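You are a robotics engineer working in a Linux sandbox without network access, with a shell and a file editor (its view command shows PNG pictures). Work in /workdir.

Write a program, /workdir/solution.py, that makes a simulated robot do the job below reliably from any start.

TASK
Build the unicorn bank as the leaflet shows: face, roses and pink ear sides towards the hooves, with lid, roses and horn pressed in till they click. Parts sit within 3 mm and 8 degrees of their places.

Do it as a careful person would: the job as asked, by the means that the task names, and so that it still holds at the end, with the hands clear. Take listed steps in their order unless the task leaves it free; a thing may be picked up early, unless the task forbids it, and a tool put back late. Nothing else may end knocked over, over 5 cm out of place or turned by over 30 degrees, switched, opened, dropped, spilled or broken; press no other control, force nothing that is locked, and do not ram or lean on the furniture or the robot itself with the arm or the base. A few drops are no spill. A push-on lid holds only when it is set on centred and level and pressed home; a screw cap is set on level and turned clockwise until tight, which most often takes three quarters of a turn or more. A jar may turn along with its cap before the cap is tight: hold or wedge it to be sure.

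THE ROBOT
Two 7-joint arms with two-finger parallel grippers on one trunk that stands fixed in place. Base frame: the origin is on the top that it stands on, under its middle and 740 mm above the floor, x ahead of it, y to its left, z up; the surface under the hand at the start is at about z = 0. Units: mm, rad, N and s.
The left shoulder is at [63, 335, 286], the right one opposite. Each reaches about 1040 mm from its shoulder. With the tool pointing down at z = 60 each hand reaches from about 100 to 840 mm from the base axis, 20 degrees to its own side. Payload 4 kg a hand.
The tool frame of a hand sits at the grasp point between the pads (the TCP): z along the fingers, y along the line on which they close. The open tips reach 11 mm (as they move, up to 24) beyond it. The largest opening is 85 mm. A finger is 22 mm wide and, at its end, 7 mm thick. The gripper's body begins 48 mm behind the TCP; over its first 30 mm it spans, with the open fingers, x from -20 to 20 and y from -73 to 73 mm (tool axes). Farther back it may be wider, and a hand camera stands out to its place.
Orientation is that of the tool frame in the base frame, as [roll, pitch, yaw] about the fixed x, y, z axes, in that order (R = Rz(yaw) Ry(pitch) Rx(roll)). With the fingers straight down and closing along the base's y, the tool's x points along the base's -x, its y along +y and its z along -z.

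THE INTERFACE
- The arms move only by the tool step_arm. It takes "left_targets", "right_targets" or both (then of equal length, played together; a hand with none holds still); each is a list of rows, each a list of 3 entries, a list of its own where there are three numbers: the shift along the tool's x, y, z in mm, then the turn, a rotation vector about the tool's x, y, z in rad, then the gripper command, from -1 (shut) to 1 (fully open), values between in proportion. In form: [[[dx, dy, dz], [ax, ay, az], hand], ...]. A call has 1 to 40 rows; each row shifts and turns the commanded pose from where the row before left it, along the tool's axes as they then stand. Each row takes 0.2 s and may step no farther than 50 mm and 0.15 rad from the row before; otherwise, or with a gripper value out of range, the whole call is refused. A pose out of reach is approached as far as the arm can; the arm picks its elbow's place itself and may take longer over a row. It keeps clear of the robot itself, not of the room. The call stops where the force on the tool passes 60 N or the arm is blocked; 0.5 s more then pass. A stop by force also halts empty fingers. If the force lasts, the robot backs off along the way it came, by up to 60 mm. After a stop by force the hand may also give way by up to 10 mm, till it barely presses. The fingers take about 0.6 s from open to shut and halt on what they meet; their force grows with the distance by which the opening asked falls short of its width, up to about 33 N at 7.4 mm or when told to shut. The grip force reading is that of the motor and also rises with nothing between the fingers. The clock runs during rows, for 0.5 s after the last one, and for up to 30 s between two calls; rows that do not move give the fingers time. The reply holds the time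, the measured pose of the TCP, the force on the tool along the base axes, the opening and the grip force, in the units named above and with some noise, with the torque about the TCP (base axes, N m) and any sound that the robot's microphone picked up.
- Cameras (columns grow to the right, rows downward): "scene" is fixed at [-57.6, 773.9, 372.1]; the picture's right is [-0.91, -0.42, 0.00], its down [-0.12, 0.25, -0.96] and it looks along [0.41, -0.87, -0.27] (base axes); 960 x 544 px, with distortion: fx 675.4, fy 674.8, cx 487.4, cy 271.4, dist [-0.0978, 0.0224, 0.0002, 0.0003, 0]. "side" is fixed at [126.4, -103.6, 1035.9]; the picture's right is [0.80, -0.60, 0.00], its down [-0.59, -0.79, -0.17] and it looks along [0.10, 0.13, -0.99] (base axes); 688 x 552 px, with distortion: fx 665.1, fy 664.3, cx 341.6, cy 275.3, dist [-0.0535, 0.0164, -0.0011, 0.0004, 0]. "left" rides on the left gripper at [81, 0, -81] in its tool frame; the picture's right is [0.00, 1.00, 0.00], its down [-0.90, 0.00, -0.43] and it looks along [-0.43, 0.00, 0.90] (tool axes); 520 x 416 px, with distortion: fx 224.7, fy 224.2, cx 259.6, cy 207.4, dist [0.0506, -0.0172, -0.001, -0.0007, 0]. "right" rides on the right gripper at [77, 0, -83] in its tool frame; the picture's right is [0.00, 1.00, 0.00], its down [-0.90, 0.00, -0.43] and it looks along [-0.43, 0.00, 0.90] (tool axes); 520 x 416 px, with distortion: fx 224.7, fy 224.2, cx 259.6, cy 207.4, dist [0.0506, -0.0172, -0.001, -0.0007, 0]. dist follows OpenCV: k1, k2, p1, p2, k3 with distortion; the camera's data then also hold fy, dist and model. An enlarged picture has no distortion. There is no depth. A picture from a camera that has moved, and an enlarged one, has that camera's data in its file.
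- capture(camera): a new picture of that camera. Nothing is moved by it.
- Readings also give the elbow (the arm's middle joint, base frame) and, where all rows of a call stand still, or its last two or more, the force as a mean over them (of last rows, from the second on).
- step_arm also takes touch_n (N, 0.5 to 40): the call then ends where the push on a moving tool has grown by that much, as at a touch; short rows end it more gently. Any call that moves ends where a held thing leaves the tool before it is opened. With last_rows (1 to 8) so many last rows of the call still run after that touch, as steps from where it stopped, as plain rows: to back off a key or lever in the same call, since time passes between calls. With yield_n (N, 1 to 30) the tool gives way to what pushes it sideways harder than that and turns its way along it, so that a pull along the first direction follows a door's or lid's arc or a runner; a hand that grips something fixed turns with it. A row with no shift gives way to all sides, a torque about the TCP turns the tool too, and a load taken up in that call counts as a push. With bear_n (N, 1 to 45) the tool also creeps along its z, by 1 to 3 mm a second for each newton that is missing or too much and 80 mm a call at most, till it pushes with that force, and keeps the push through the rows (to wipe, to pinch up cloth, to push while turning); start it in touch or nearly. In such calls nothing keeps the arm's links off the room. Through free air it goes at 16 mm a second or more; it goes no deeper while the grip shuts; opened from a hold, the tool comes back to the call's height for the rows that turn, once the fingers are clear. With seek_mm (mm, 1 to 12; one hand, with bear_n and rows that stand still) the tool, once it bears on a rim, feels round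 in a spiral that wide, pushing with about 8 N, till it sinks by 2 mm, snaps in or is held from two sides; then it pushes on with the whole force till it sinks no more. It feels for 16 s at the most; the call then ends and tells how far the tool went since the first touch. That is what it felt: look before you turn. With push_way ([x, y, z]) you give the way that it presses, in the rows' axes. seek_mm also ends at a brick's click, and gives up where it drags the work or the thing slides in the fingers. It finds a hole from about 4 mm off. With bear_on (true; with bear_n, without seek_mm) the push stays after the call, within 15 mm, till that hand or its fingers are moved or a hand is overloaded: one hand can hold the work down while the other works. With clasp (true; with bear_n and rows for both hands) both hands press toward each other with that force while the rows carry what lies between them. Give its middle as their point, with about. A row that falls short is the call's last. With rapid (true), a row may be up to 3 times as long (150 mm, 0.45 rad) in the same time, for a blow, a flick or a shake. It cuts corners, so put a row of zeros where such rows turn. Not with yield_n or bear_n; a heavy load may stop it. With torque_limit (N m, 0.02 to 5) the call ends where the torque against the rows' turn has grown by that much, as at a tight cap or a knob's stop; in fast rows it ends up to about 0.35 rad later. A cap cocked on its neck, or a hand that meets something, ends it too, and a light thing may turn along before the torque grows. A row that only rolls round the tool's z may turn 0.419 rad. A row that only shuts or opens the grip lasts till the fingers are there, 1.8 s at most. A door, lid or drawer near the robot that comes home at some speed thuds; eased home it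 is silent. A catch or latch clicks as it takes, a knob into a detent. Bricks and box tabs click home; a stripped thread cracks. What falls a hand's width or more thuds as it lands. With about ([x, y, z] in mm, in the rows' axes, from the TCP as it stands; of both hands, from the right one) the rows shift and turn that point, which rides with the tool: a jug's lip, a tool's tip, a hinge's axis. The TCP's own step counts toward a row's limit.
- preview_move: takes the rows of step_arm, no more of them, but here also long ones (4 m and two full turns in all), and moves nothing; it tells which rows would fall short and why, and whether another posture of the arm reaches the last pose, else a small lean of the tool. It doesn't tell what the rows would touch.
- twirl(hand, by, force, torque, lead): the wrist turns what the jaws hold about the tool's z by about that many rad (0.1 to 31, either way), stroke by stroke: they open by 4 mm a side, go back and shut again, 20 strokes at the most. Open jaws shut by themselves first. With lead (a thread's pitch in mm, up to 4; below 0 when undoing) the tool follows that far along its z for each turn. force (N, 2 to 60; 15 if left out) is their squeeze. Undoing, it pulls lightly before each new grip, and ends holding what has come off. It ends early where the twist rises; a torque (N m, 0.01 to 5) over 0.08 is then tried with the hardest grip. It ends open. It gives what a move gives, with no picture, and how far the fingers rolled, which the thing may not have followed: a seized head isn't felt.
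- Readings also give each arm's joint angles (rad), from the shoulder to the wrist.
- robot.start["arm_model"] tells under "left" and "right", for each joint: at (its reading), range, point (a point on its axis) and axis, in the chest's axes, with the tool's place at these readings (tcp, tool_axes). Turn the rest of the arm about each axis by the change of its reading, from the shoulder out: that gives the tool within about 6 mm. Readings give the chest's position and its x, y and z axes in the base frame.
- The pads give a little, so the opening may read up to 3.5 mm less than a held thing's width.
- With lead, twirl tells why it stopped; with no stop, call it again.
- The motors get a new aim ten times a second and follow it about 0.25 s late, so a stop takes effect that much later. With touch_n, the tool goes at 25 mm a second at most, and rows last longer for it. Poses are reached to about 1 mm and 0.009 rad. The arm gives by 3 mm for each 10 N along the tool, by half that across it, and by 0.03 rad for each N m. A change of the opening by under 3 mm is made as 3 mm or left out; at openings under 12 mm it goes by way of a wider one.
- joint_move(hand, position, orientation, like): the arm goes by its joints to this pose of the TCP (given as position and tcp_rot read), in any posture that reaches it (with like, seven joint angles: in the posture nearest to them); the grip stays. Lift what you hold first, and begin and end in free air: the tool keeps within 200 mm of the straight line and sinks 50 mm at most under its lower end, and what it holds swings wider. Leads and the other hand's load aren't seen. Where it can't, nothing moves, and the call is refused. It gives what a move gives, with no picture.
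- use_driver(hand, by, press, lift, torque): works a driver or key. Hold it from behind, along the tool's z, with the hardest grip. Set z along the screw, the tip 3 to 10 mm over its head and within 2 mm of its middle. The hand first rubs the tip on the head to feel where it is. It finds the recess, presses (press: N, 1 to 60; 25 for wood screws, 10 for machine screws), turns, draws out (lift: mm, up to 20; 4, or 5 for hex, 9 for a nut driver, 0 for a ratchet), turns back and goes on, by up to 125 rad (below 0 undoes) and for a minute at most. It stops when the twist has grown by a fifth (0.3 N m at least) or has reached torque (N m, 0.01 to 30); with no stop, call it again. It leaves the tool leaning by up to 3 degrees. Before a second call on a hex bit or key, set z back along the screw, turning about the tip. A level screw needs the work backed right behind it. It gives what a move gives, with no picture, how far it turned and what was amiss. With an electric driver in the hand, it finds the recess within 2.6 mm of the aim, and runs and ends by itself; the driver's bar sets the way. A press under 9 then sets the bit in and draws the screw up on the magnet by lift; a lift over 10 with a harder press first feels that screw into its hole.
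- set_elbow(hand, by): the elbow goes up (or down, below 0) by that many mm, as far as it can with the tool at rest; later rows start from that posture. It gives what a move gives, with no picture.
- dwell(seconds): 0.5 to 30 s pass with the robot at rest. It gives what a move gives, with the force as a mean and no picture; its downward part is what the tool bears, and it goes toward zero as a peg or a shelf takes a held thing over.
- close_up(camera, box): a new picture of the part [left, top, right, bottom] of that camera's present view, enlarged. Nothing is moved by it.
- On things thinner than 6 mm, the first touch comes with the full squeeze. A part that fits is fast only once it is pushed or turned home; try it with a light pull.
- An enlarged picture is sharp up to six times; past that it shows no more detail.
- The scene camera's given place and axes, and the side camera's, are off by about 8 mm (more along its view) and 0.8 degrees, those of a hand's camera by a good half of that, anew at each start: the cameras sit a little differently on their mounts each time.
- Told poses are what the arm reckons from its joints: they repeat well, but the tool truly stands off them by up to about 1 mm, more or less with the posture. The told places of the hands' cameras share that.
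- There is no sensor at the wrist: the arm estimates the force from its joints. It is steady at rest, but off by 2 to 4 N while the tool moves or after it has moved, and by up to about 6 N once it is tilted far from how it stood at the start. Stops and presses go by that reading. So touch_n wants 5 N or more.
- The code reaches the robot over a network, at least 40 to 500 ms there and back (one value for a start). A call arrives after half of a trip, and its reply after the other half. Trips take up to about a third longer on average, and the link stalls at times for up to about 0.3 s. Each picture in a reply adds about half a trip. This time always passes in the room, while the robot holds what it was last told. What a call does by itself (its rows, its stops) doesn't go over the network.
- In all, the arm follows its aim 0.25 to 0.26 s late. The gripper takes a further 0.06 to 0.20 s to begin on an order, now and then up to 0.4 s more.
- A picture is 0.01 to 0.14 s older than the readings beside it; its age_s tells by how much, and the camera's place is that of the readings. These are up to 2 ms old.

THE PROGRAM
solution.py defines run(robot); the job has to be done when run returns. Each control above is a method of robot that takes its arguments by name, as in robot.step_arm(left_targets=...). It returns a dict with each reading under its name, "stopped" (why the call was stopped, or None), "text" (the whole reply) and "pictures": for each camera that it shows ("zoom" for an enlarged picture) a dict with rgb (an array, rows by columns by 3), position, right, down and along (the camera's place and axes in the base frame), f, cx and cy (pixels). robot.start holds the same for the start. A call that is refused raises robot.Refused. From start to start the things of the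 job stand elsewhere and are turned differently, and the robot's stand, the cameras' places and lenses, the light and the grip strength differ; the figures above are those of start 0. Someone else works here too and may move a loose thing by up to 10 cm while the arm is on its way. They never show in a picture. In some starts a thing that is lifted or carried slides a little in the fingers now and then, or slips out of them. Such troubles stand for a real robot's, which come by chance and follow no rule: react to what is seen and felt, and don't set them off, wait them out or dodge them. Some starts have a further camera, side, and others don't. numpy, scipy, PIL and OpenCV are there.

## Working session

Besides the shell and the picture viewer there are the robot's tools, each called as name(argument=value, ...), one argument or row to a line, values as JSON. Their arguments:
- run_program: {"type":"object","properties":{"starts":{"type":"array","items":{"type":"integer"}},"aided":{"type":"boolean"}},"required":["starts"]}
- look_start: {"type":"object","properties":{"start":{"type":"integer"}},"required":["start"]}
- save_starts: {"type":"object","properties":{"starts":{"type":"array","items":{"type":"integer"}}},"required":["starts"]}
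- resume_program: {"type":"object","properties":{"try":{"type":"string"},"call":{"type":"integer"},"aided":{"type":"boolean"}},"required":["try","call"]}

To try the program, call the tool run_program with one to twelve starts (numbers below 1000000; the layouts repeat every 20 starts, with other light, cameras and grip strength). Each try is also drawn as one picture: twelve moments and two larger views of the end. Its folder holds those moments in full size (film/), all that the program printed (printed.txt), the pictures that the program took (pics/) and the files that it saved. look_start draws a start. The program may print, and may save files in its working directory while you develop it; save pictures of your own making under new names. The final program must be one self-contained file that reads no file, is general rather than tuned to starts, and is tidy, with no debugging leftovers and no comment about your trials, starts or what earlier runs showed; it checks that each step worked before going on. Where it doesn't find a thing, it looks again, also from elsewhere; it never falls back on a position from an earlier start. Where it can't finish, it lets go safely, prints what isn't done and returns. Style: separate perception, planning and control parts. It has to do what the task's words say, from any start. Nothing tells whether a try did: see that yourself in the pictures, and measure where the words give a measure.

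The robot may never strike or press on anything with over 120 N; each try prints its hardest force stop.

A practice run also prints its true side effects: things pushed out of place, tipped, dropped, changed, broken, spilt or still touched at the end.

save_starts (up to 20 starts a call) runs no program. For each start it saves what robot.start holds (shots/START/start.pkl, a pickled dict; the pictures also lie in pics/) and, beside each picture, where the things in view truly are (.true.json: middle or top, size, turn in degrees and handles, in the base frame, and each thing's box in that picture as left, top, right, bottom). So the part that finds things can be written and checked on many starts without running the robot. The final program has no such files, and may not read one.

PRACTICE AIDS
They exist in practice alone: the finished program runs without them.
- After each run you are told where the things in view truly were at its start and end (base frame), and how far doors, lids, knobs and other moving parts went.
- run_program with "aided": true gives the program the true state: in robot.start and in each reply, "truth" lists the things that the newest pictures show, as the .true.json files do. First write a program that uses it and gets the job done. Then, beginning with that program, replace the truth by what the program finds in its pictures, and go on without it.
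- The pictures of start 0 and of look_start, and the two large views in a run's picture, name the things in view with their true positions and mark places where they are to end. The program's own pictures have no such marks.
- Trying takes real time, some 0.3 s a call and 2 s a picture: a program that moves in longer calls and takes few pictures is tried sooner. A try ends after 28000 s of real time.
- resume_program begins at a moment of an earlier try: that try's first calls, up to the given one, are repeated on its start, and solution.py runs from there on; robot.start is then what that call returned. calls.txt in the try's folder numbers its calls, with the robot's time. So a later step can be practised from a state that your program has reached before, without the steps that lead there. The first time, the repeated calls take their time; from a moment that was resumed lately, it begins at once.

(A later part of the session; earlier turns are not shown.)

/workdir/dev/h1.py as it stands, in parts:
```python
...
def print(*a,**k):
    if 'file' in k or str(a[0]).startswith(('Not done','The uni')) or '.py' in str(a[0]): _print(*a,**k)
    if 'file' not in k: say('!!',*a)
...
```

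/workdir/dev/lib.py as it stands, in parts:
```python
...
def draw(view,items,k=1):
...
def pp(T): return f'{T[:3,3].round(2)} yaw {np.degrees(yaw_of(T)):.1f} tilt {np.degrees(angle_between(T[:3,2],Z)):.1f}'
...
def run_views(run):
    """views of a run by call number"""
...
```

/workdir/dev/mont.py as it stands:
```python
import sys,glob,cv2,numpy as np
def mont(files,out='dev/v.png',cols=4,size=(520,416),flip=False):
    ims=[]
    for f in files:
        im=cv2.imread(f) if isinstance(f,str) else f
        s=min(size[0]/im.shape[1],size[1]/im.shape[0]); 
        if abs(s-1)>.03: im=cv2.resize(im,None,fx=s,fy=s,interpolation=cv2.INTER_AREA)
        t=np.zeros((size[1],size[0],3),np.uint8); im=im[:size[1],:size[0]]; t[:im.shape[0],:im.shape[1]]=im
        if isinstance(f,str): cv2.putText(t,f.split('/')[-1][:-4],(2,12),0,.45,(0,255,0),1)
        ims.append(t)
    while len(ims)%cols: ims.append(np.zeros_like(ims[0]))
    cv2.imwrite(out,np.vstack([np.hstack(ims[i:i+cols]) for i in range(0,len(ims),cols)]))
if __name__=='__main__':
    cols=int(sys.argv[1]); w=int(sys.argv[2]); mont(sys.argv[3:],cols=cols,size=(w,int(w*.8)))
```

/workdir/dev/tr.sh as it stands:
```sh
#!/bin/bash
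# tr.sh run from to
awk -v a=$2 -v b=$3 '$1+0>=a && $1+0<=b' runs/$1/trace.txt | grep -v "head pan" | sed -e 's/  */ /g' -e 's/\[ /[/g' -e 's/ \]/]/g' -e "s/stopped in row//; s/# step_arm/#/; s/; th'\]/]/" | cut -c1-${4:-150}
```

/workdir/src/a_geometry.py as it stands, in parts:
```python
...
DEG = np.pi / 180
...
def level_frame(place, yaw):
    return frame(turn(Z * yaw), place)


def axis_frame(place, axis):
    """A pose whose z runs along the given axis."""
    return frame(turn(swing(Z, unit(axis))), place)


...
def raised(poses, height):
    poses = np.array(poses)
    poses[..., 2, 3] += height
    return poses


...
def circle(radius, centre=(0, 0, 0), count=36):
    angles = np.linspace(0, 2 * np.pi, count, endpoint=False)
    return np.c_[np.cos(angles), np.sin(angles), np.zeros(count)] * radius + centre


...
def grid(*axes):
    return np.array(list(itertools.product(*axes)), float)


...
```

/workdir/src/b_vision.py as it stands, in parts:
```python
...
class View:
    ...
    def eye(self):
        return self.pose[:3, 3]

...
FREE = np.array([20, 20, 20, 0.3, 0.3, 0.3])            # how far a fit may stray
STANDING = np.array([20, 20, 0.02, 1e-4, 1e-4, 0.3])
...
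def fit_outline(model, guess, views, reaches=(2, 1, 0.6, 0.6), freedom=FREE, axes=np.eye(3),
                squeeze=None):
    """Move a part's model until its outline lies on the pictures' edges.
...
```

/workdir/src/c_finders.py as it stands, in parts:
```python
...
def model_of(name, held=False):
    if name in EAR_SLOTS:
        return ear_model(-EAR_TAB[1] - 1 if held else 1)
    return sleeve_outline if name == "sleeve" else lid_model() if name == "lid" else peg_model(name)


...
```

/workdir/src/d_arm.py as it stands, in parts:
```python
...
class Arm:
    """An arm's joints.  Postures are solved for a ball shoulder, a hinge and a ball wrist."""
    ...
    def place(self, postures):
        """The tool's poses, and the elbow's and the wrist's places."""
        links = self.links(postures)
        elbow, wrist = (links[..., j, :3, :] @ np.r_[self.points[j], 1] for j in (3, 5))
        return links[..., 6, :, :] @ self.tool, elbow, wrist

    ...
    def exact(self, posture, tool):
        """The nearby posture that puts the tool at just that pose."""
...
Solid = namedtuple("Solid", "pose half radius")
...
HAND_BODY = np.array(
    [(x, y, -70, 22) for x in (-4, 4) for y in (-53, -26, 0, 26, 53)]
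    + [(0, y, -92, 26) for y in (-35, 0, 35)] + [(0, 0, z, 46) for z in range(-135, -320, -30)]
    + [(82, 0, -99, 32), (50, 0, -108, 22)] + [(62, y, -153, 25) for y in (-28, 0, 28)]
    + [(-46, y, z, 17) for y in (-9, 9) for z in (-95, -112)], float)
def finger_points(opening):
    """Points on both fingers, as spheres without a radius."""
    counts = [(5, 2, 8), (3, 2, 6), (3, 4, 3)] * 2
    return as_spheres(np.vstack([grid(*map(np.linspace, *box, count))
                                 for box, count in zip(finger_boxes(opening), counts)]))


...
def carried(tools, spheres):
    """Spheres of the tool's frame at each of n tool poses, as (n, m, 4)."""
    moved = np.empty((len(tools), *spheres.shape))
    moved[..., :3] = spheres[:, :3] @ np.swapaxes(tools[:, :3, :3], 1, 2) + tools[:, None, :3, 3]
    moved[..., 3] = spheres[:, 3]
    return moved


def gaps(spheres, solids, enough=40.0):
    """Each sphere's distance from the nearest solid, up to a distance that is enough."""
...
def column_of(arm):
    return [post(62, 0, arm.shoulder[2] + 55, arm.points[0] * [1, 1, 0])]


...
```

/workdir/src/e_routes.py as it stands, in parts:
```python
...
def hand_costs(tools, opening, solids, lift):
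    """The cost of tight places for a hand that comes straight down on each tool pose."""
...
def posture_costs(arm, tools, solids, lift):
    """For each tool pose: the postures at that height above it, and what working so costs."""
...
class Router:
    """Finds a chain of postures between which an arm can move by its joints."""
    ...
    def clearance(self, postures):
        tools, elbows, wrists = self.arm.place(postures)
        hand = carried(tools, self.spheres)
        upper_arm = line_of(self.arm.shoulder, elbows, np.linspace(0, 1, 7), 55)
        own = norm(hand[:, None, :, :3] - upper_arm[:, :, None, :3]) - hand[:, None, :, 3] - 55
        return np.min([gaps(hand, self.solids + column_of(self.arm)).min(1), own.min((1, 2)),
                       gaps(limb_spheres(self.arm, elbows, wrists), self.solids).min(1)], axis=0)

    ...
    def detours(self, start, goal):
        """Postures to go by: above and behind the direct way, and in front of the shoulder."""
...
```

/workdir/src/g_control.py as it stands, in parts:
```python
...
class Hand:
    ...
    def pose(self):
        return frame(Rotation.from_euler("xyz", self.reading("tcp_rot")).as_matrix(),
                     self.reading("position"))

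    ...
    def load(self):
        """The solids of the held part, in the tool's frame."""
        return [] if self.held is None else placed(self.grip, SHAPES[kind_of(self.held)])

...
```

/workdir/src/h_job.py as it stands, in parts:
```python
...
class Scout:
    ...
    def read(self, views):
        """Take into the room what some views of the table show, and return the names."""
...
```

```bash
cd /workdir; cat > /tmp/t.py <<'EOF'
exec(open('/workdir/dev/lib.py').read())
V=run_views('runs/032_start37');ims=[]
v=V[73];g=level_frame((338.7,84.9,0),-87.4*DEG);f=fit_outline(sleeved_outline,g,[v],(3,2,1,.6,.6),STANDING);print(pp(f.pose),f.support)
ims.append(draw(v,[(sleeved_outline,f.pose)]));ims.append(draw(v,[(sleeved_outline,g)]))
V3=run_views('runs/032_start33');ks=[k for k in V3 if 482<k<515];print(ks)
for k in (ks[0],495): ims.append(draw(V3[k],[]))
V1=run_views('runs/032_start21');ims.append(draw(V1[473],[]))
V1=run_views('runs/032_start31');ims.append(draw(V1[268],[]))
for i,im in enumerate(ims): cv2.imwrite(f'/tmp/i{i}.png',im)
mont([f'/tmp/i{i}.png' for i in range(len(ims))],cols=3,size=(520,416))
EOF
python3 /tmp/t.py; dev/tr.sh 032_start33 465 515 150 | grep -v TOUCH; dev/tr.sh 032_start21 468 473 150;  dev/tr.sh 032_start31 262 268 150
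```

```text
[338.23  85.61  -0.01] yaw -83.9 tilt 0.0 0.8589743589743589
[492, 495, 498, 499, 503, 504, 506, 507, 511, 513]
 467 fit lid [312.9 106.1 93.2] yaw -69.6 tilt 0.0 0.92 [0.1 -0.2 0.2]
 467 seated right ear (array([-0.93, -0.23, 1.99]), array([0.06, -0.27, -0.61]))
 467 advance right horn [1214s]
 470 fit horn [445.1 -134.5 15.1] yaw 6.9 tilt 104.7 [0.65 0.72 -0.25] 0.75 [-0.8 0.1 -1.]
 472 fit horn [444.8 -135.1 12.5] yaw -7.9 tilt 101.7 [0.66 0.73 -0.2] 0.76 [-0.7 0.4 0.4]
 472 building_grasps 0 0 1.8s
 472 shifting_grasps 632 2.1 6.5s
 472 pick right horn [1244s]
 474 grasp [2.62 3.86 12.91] point [0.54 0.8 0.26] cam [0.15 0.21 -0.97] tilt 3
 475 confirm [0.5 0.51 0.]
 480 leave right open 18.9 25.9 tips 4.4 [-1.1 -0.5 1.7]
 482 lay_down right horn [1274s]
 488 leave right open 23.4 0.1 tips 6.0 [-0.1 -0.5 2.1]
 492 fit horn [448.8 -304.2 5.2] yaw -3.8 tilt 96.2 [0.01 0.99 -0.11] 0.54 [-0.2 1.1 5.4]
 495 fit horn [448.7 -303.7 -0.4] yaw -7.0 tilt 93.3 [0.02 1. -0.06] 0.33 [-0.1 0.5 9.8]
 495 !! horn: the horn is not where it was seen
 495 survey [1303s]
 507 read 6 board [301 304 0]; cup [312 108 0] -70; horn [449 -305 14]; leaflet [510 81 0]; rack [325 -105 0] -90
 507 advance right horn [1333s]
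 511 fit horn [449.5 -304. 2.9] yaw 13.1 tilt 99.7 [0.02 0.99 -0.17] 0.49 [-1. 1.1 9.2]
 513 fit horn [449.5 -303.3 3.3] yaw 34.8 tilt 94.1 [0.01 1. -0.07] 0.38 [-0.8 0.1 6.4]
 513 !! horn: the horn is not where it was seen
 513 survey [1356s]
 469 advance right pink [1260s]
 471 fit pink [246.2 -296.1 16.8] yaw 16.2 tilt 86.0 [0.25 -0.97 0.07] 0.85 [0.2 0.5 2.]
 473 fit pink [246.2 -296.1 16.4] yaw 21.1 tilt 85.8 [0.25 -0.97 0.07] 0.57 [0.2 0.5 2.4]
 473 building_grasps 0 0 0.4s
 473 shifting_grasps 0 0 1.7s
 473 !! pink rose: the right hand has no grasp for it
 473 advance left pink [1278s]
 262 fit right ear [363.1 -155.8 22.6] yaw -89.7 tilt 0.7 0.82 [2.1 0.8 -1.3]
 264 fit horn [426.6 -238.5 20.9] yaw 1.4 tilt 101.5 [-0.88 -0.43 -0.2] 0.79 [0.7 1. 0.9]
 266 fit yellow [442.7 -164. 19.5] yaw 166.3 tilt 179.1 [-0. -0.02 -1.] 0.95 [0.3 0. -3.]
 268 fit yellow [442.6 -163.7 14.8] yaw -149.2 tilt 179.2 [-0.01 0.01 -1.] 0.82 [0.5 -0.3 1.7]
 268 building_grasps 0 0 0.0s
 268 shifting_grasps 0 0 0.4s
 268 !! yellow rose: the right hand has no grasp for it
 268 advance left yellow [721s]
```

View /workdir/dev/v.png

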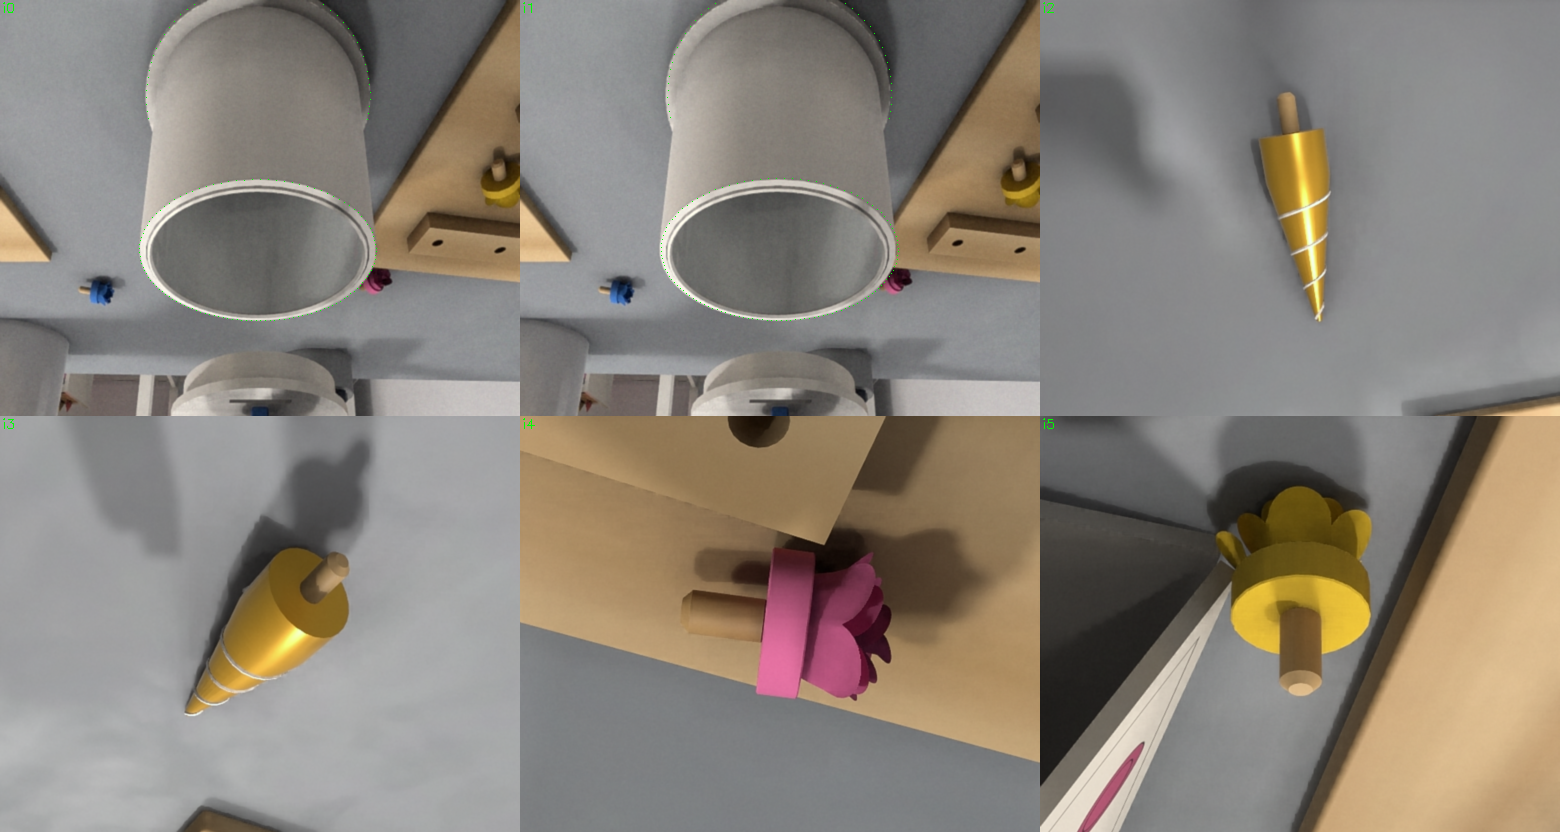

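```bash
cd /workdir; cat > /tmp/t.py <<'EOF'
exec(open('/workdir/dev/lib.py').read())
V=run_views('runs/032_start33');ims=[]
ax=np.array([0.02,.98,-.2]);g=axis_frame(np.array([449,-279,8])-24.25*ax,ax)
for sq in (None,.95):
  for k in((492,),(495,),(492,495)):
    f=fit_outline(model_of('horn'),g,[V[i] for i in k],(3,2,1,.6,.6),FREE,np.eye(3)[:,[1,0,2]],sq);print(sq,k,pp(f.pose),round(f.support,2))
f=fit_outline(model_of('horn'),g,[V[492],V[495]],(3,2,1,.6,.6),FREE*[1,1,.002,1,1,1])
for k in(492,495): ims.append(draw(V[k],[(model_of('horn'),f.pose)],2)[100:740,200:900])
ims.append(draw(V[472],[],2)[100:740,200:900])
for s in (30,27,52): 
    im=cv2.imread(f'/workdir/shots/{s}/pics/000_scene.png');d=json.load(open(f'/workdir/shots/{s}/pics/000_scene.json'));d=d.get('camera',d)
    R=np.array([d[k] for k in('right','down','along')]);K=np.array([[d['f'],0,d['cx']],[0,d['f'],d['cy']],[0,0,1]])
    pr=lambda P:cv2.projectPoints((np.array(P,float)-d['position'])@R.T,np.zeros(3),np.zeros(3),K,np.array(d['dist']))[0][:,0]
    c=pr([[0,0,60]])[0].astype(int);im=cv2.resize(im,None,fx=3,fy=3,interpolation=cv2.INTER_CUBIC)
    for u in pr(np.vstack([circle(50),circle(50,(0,0,40)),grid((-97,97),(0,),range(0,140,10))])): cv2.circle(im,tuple((u*3+1).astype(int).tolist()),1,(0,255,0),-1)
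    ims.append(im[max(0,c[1]*3-250):c[1]*3+250,c[0]*3-300:c[0]*3+300])
for i,im in enumerate(ims): cv2.imwrite(f'/tmp/i{i}.png',im)
mont([f'/tmp/i{i}.png' for i in range(len(ims))],cols=3,size=(520,450))
EOF
python3 /tmp/t.py
```

```text
None (492,) [ 448.76 -304.88   -0.23] yaw 10.3 tilt 108.1 0.34
None (495,) [ 446.52 -299.52    7.84] yaw 55.3 tilt 100.7 0.53
None (492, 495) [ 448.9  -302.49   12.43] yaw 18.3 tilt 102.1 0.33
0.95 (492,) [ 448.9  -303.08    9.96] yaw 28.8 tilt 98.9 0.64
0.95 (495,) [ 448.6  -302.18   12.07] yaw -25.8 tilt 102.0 0.67
0.95 (492, 495) [ 448.82 -302.38   12.62] yaw 12.2 tilt 101.1 0.61
```

View /workdir/dev/v.png

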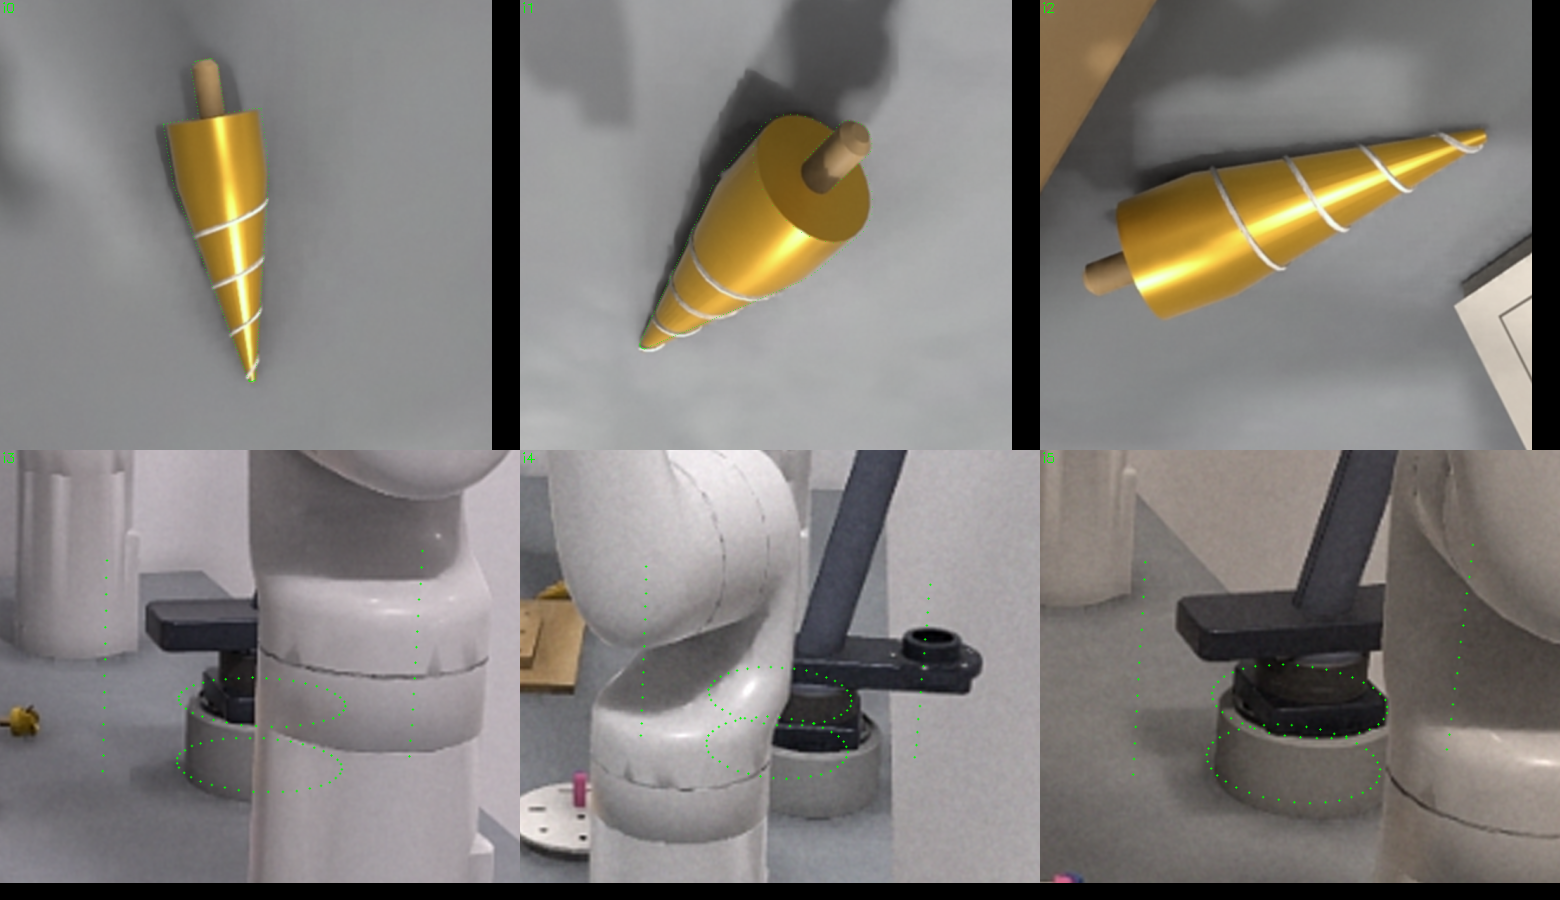

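```bash
cd /workdir; cat > dev/route2.py <<'EOF'
from lib import *
for f in sys.argv[1:]:
    ad,sol,sph,(start,tools,costs,opening,lift),near=pickle.load(open(f,'rb'))
    arm=Arm.__new__(Arm);arm.__dict__=ad;sol=[Solid(*s) for s in sol];near=[Solid(*s) for s in near]
    r=Router(arm,sol,opening,[]);r.spheres=sph
    P,W=posture_costs(arm,tools,sol,lift);H=hand_costs(tools,opening,near+column_of(arm),lift);W1=W.min(1)
    print(f,len(tools),'arm ok',np.isfinite(W1).sum(),'hand ok',np.isfinite(H).sum(),'both',np.isfinite(W1+H).sum(),'start clear',r.clearance(start[None]),arm.place(start)[0][:3,3])
    G=np.min([gaps(carried(raised(tools,h),sp),near+column_of(arm)).min(1) for sp in(HAND_BODY,finger_points(opening)) for h in(0,5,12,24)],axis=0)
    for i in np.argsort(-G+1000*~np.isfinite(W1))[:2]:
        print(' tool',tools[i,:3,3].round(),tools[i,:3,2].round(2),'gap',G[i].round(1),W1[i].round(1),[(s.pose[:3,3].round().tolist(),k) for s in near for k,sp in enumerate((HAND_BODY,finger_points(opening))) if gaps(carried(tools[i:i+1],sp),[s]).min()<G[i]+.5])
        if np.isfinite(W1[i]+H[i]):
            goal=arm.exact(P[i,W[i].argmin()],raised(tools[i],lift));print('  ',start,goal,r.clearance(np.linspace(start,goal,12)).round(),len(r.detours(start,goal)))
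EOF
ls runs/032_start*/route*; python3 dev/route2.py runs/032_start37/route600.pkl runs/032_start26/route71.pkl;  dev/tr.sh 032_start26 60 82 150 | grep -v TOUCH; dev/tr.sh 032_start33 396 425 130 | grep -v TOUCH
```

```text
runs/032_start26/route71.pkl
runs/032_start26/route72.pkl
runs/032_start37/route600.pkl
runs/032_start37/route601.pkl
runs/032_start37/route602.pkl
runs/032_start37/route603.pkl
runs/032_start37/route600.pkl 108 arm ok 32 hand ok 0 both 0 start clear [23.828] [ 379.374 -101.662   89.471]
 tool [317.  81. 123.] [ 0.81  0.36 -0.46] gap -0.2 1.4 [([347.0, 60.0, 109.0], 1), ([314.0, 113.0, 104.0], 1)]
 tool [316.  94. 123.] [ 0.85 -0.24 -0.46] gap -0.2 0.5 [([317.0, 62.0, 104.0], 1)]
runs/032_start26/route71.pkl 1 arm ok 0 hand ok 0 both 0 start clear [32.975] [205.749 259.81  105.282]
 tool [263.  19. 121.] [ 0.77 -0.04 -0.64] gap -3.3 inf [([-74.0, -4.0, 450.0], 0)]
 60 fit lid [206.5 251.4 21.9] yaw 6.1 tilt 0.1 1.0 [-0.5 -0.4 0.5]
 60 building_grasps 4 4.2 0.0s
 60 pick left lid [146s]
 62 grasp [-0. 25.1 11.9] point [-0. 0.71 -0.71] cam [-0. 0.71 0.71] tilt 45
 63 confirm [0.11 -0.04 -0.]
 68 leave left open 5.8 13.0 tips 32.6 [-1.8 2.9 3.5]
 70 set_in left lid [160s]
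 71 held lid [3.58 -0.24 -3.3] [-0.2 -5.4 1.9] 0.37
 71 !! lid: no clear way for the left hand
 71 advance left lid [161s]
 71 set_in left lid [161s]
 72 held lid [0.32 0.15 -0.23] [-1.7 -0.6 1.4] 0.36
 72 !! lid: no clear way for the left hand
 72 advance left lid [164s]
 72 set_in left lid [164s]
 73 held lid [-2.47 0.04 2.17] [-0.2 3.8 1.6] 0.36
 74 refused joint_move it found no way there; nothing moved
 79 fit cup [257.2 18. -0.] yaw -93.8 tilt 0.0 0.82 [-1.2 0.5 0.]
 80 held lid [-0.12 -0.27 0.87] [0.3 1.7 -4.8] 0.44
 80 insert slant 45 true-est part [0.7 0.3 -2.1] bank [1.2 -0.4 0.]
 397 grasp [-0. 0. 9.97] point [-0. 0. -1.] cam [-1. 0. -0.] tilt 0
 398 confirm [0. 0. 0.]
 403 leave right open 3.5 21.0 tips 29.3 [0.1 0.3 2.6]
 405 set_in right right ear [1067s]
 406 # joint_move ['stopped (right hand): the held thing left the tool; the commanded pose is now the measured one']
 406 !! right ear: the right arm stopped on its way: stopped (right hand): the held thing left the tool; the commanded pose is now
 406 advance left right ear [1068s]
 408 !! right ear: the right ear has not been seen
 408 survey [1073s]
 420 read 6 board [302 304 0]; cup [311 107 0] -70; horn [437 -142 14]; leaflet [510 78 0]; rack [324 -105 0] -90; right ear [364 
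 420 advance right right ear [1101s]
 424 fit horn [444.8 -134.8 11.9] yaw 5.3 tilt 101.7 [0.66 0.73 -0.2] 0.77 [-0.7 0.2 0.9]
```

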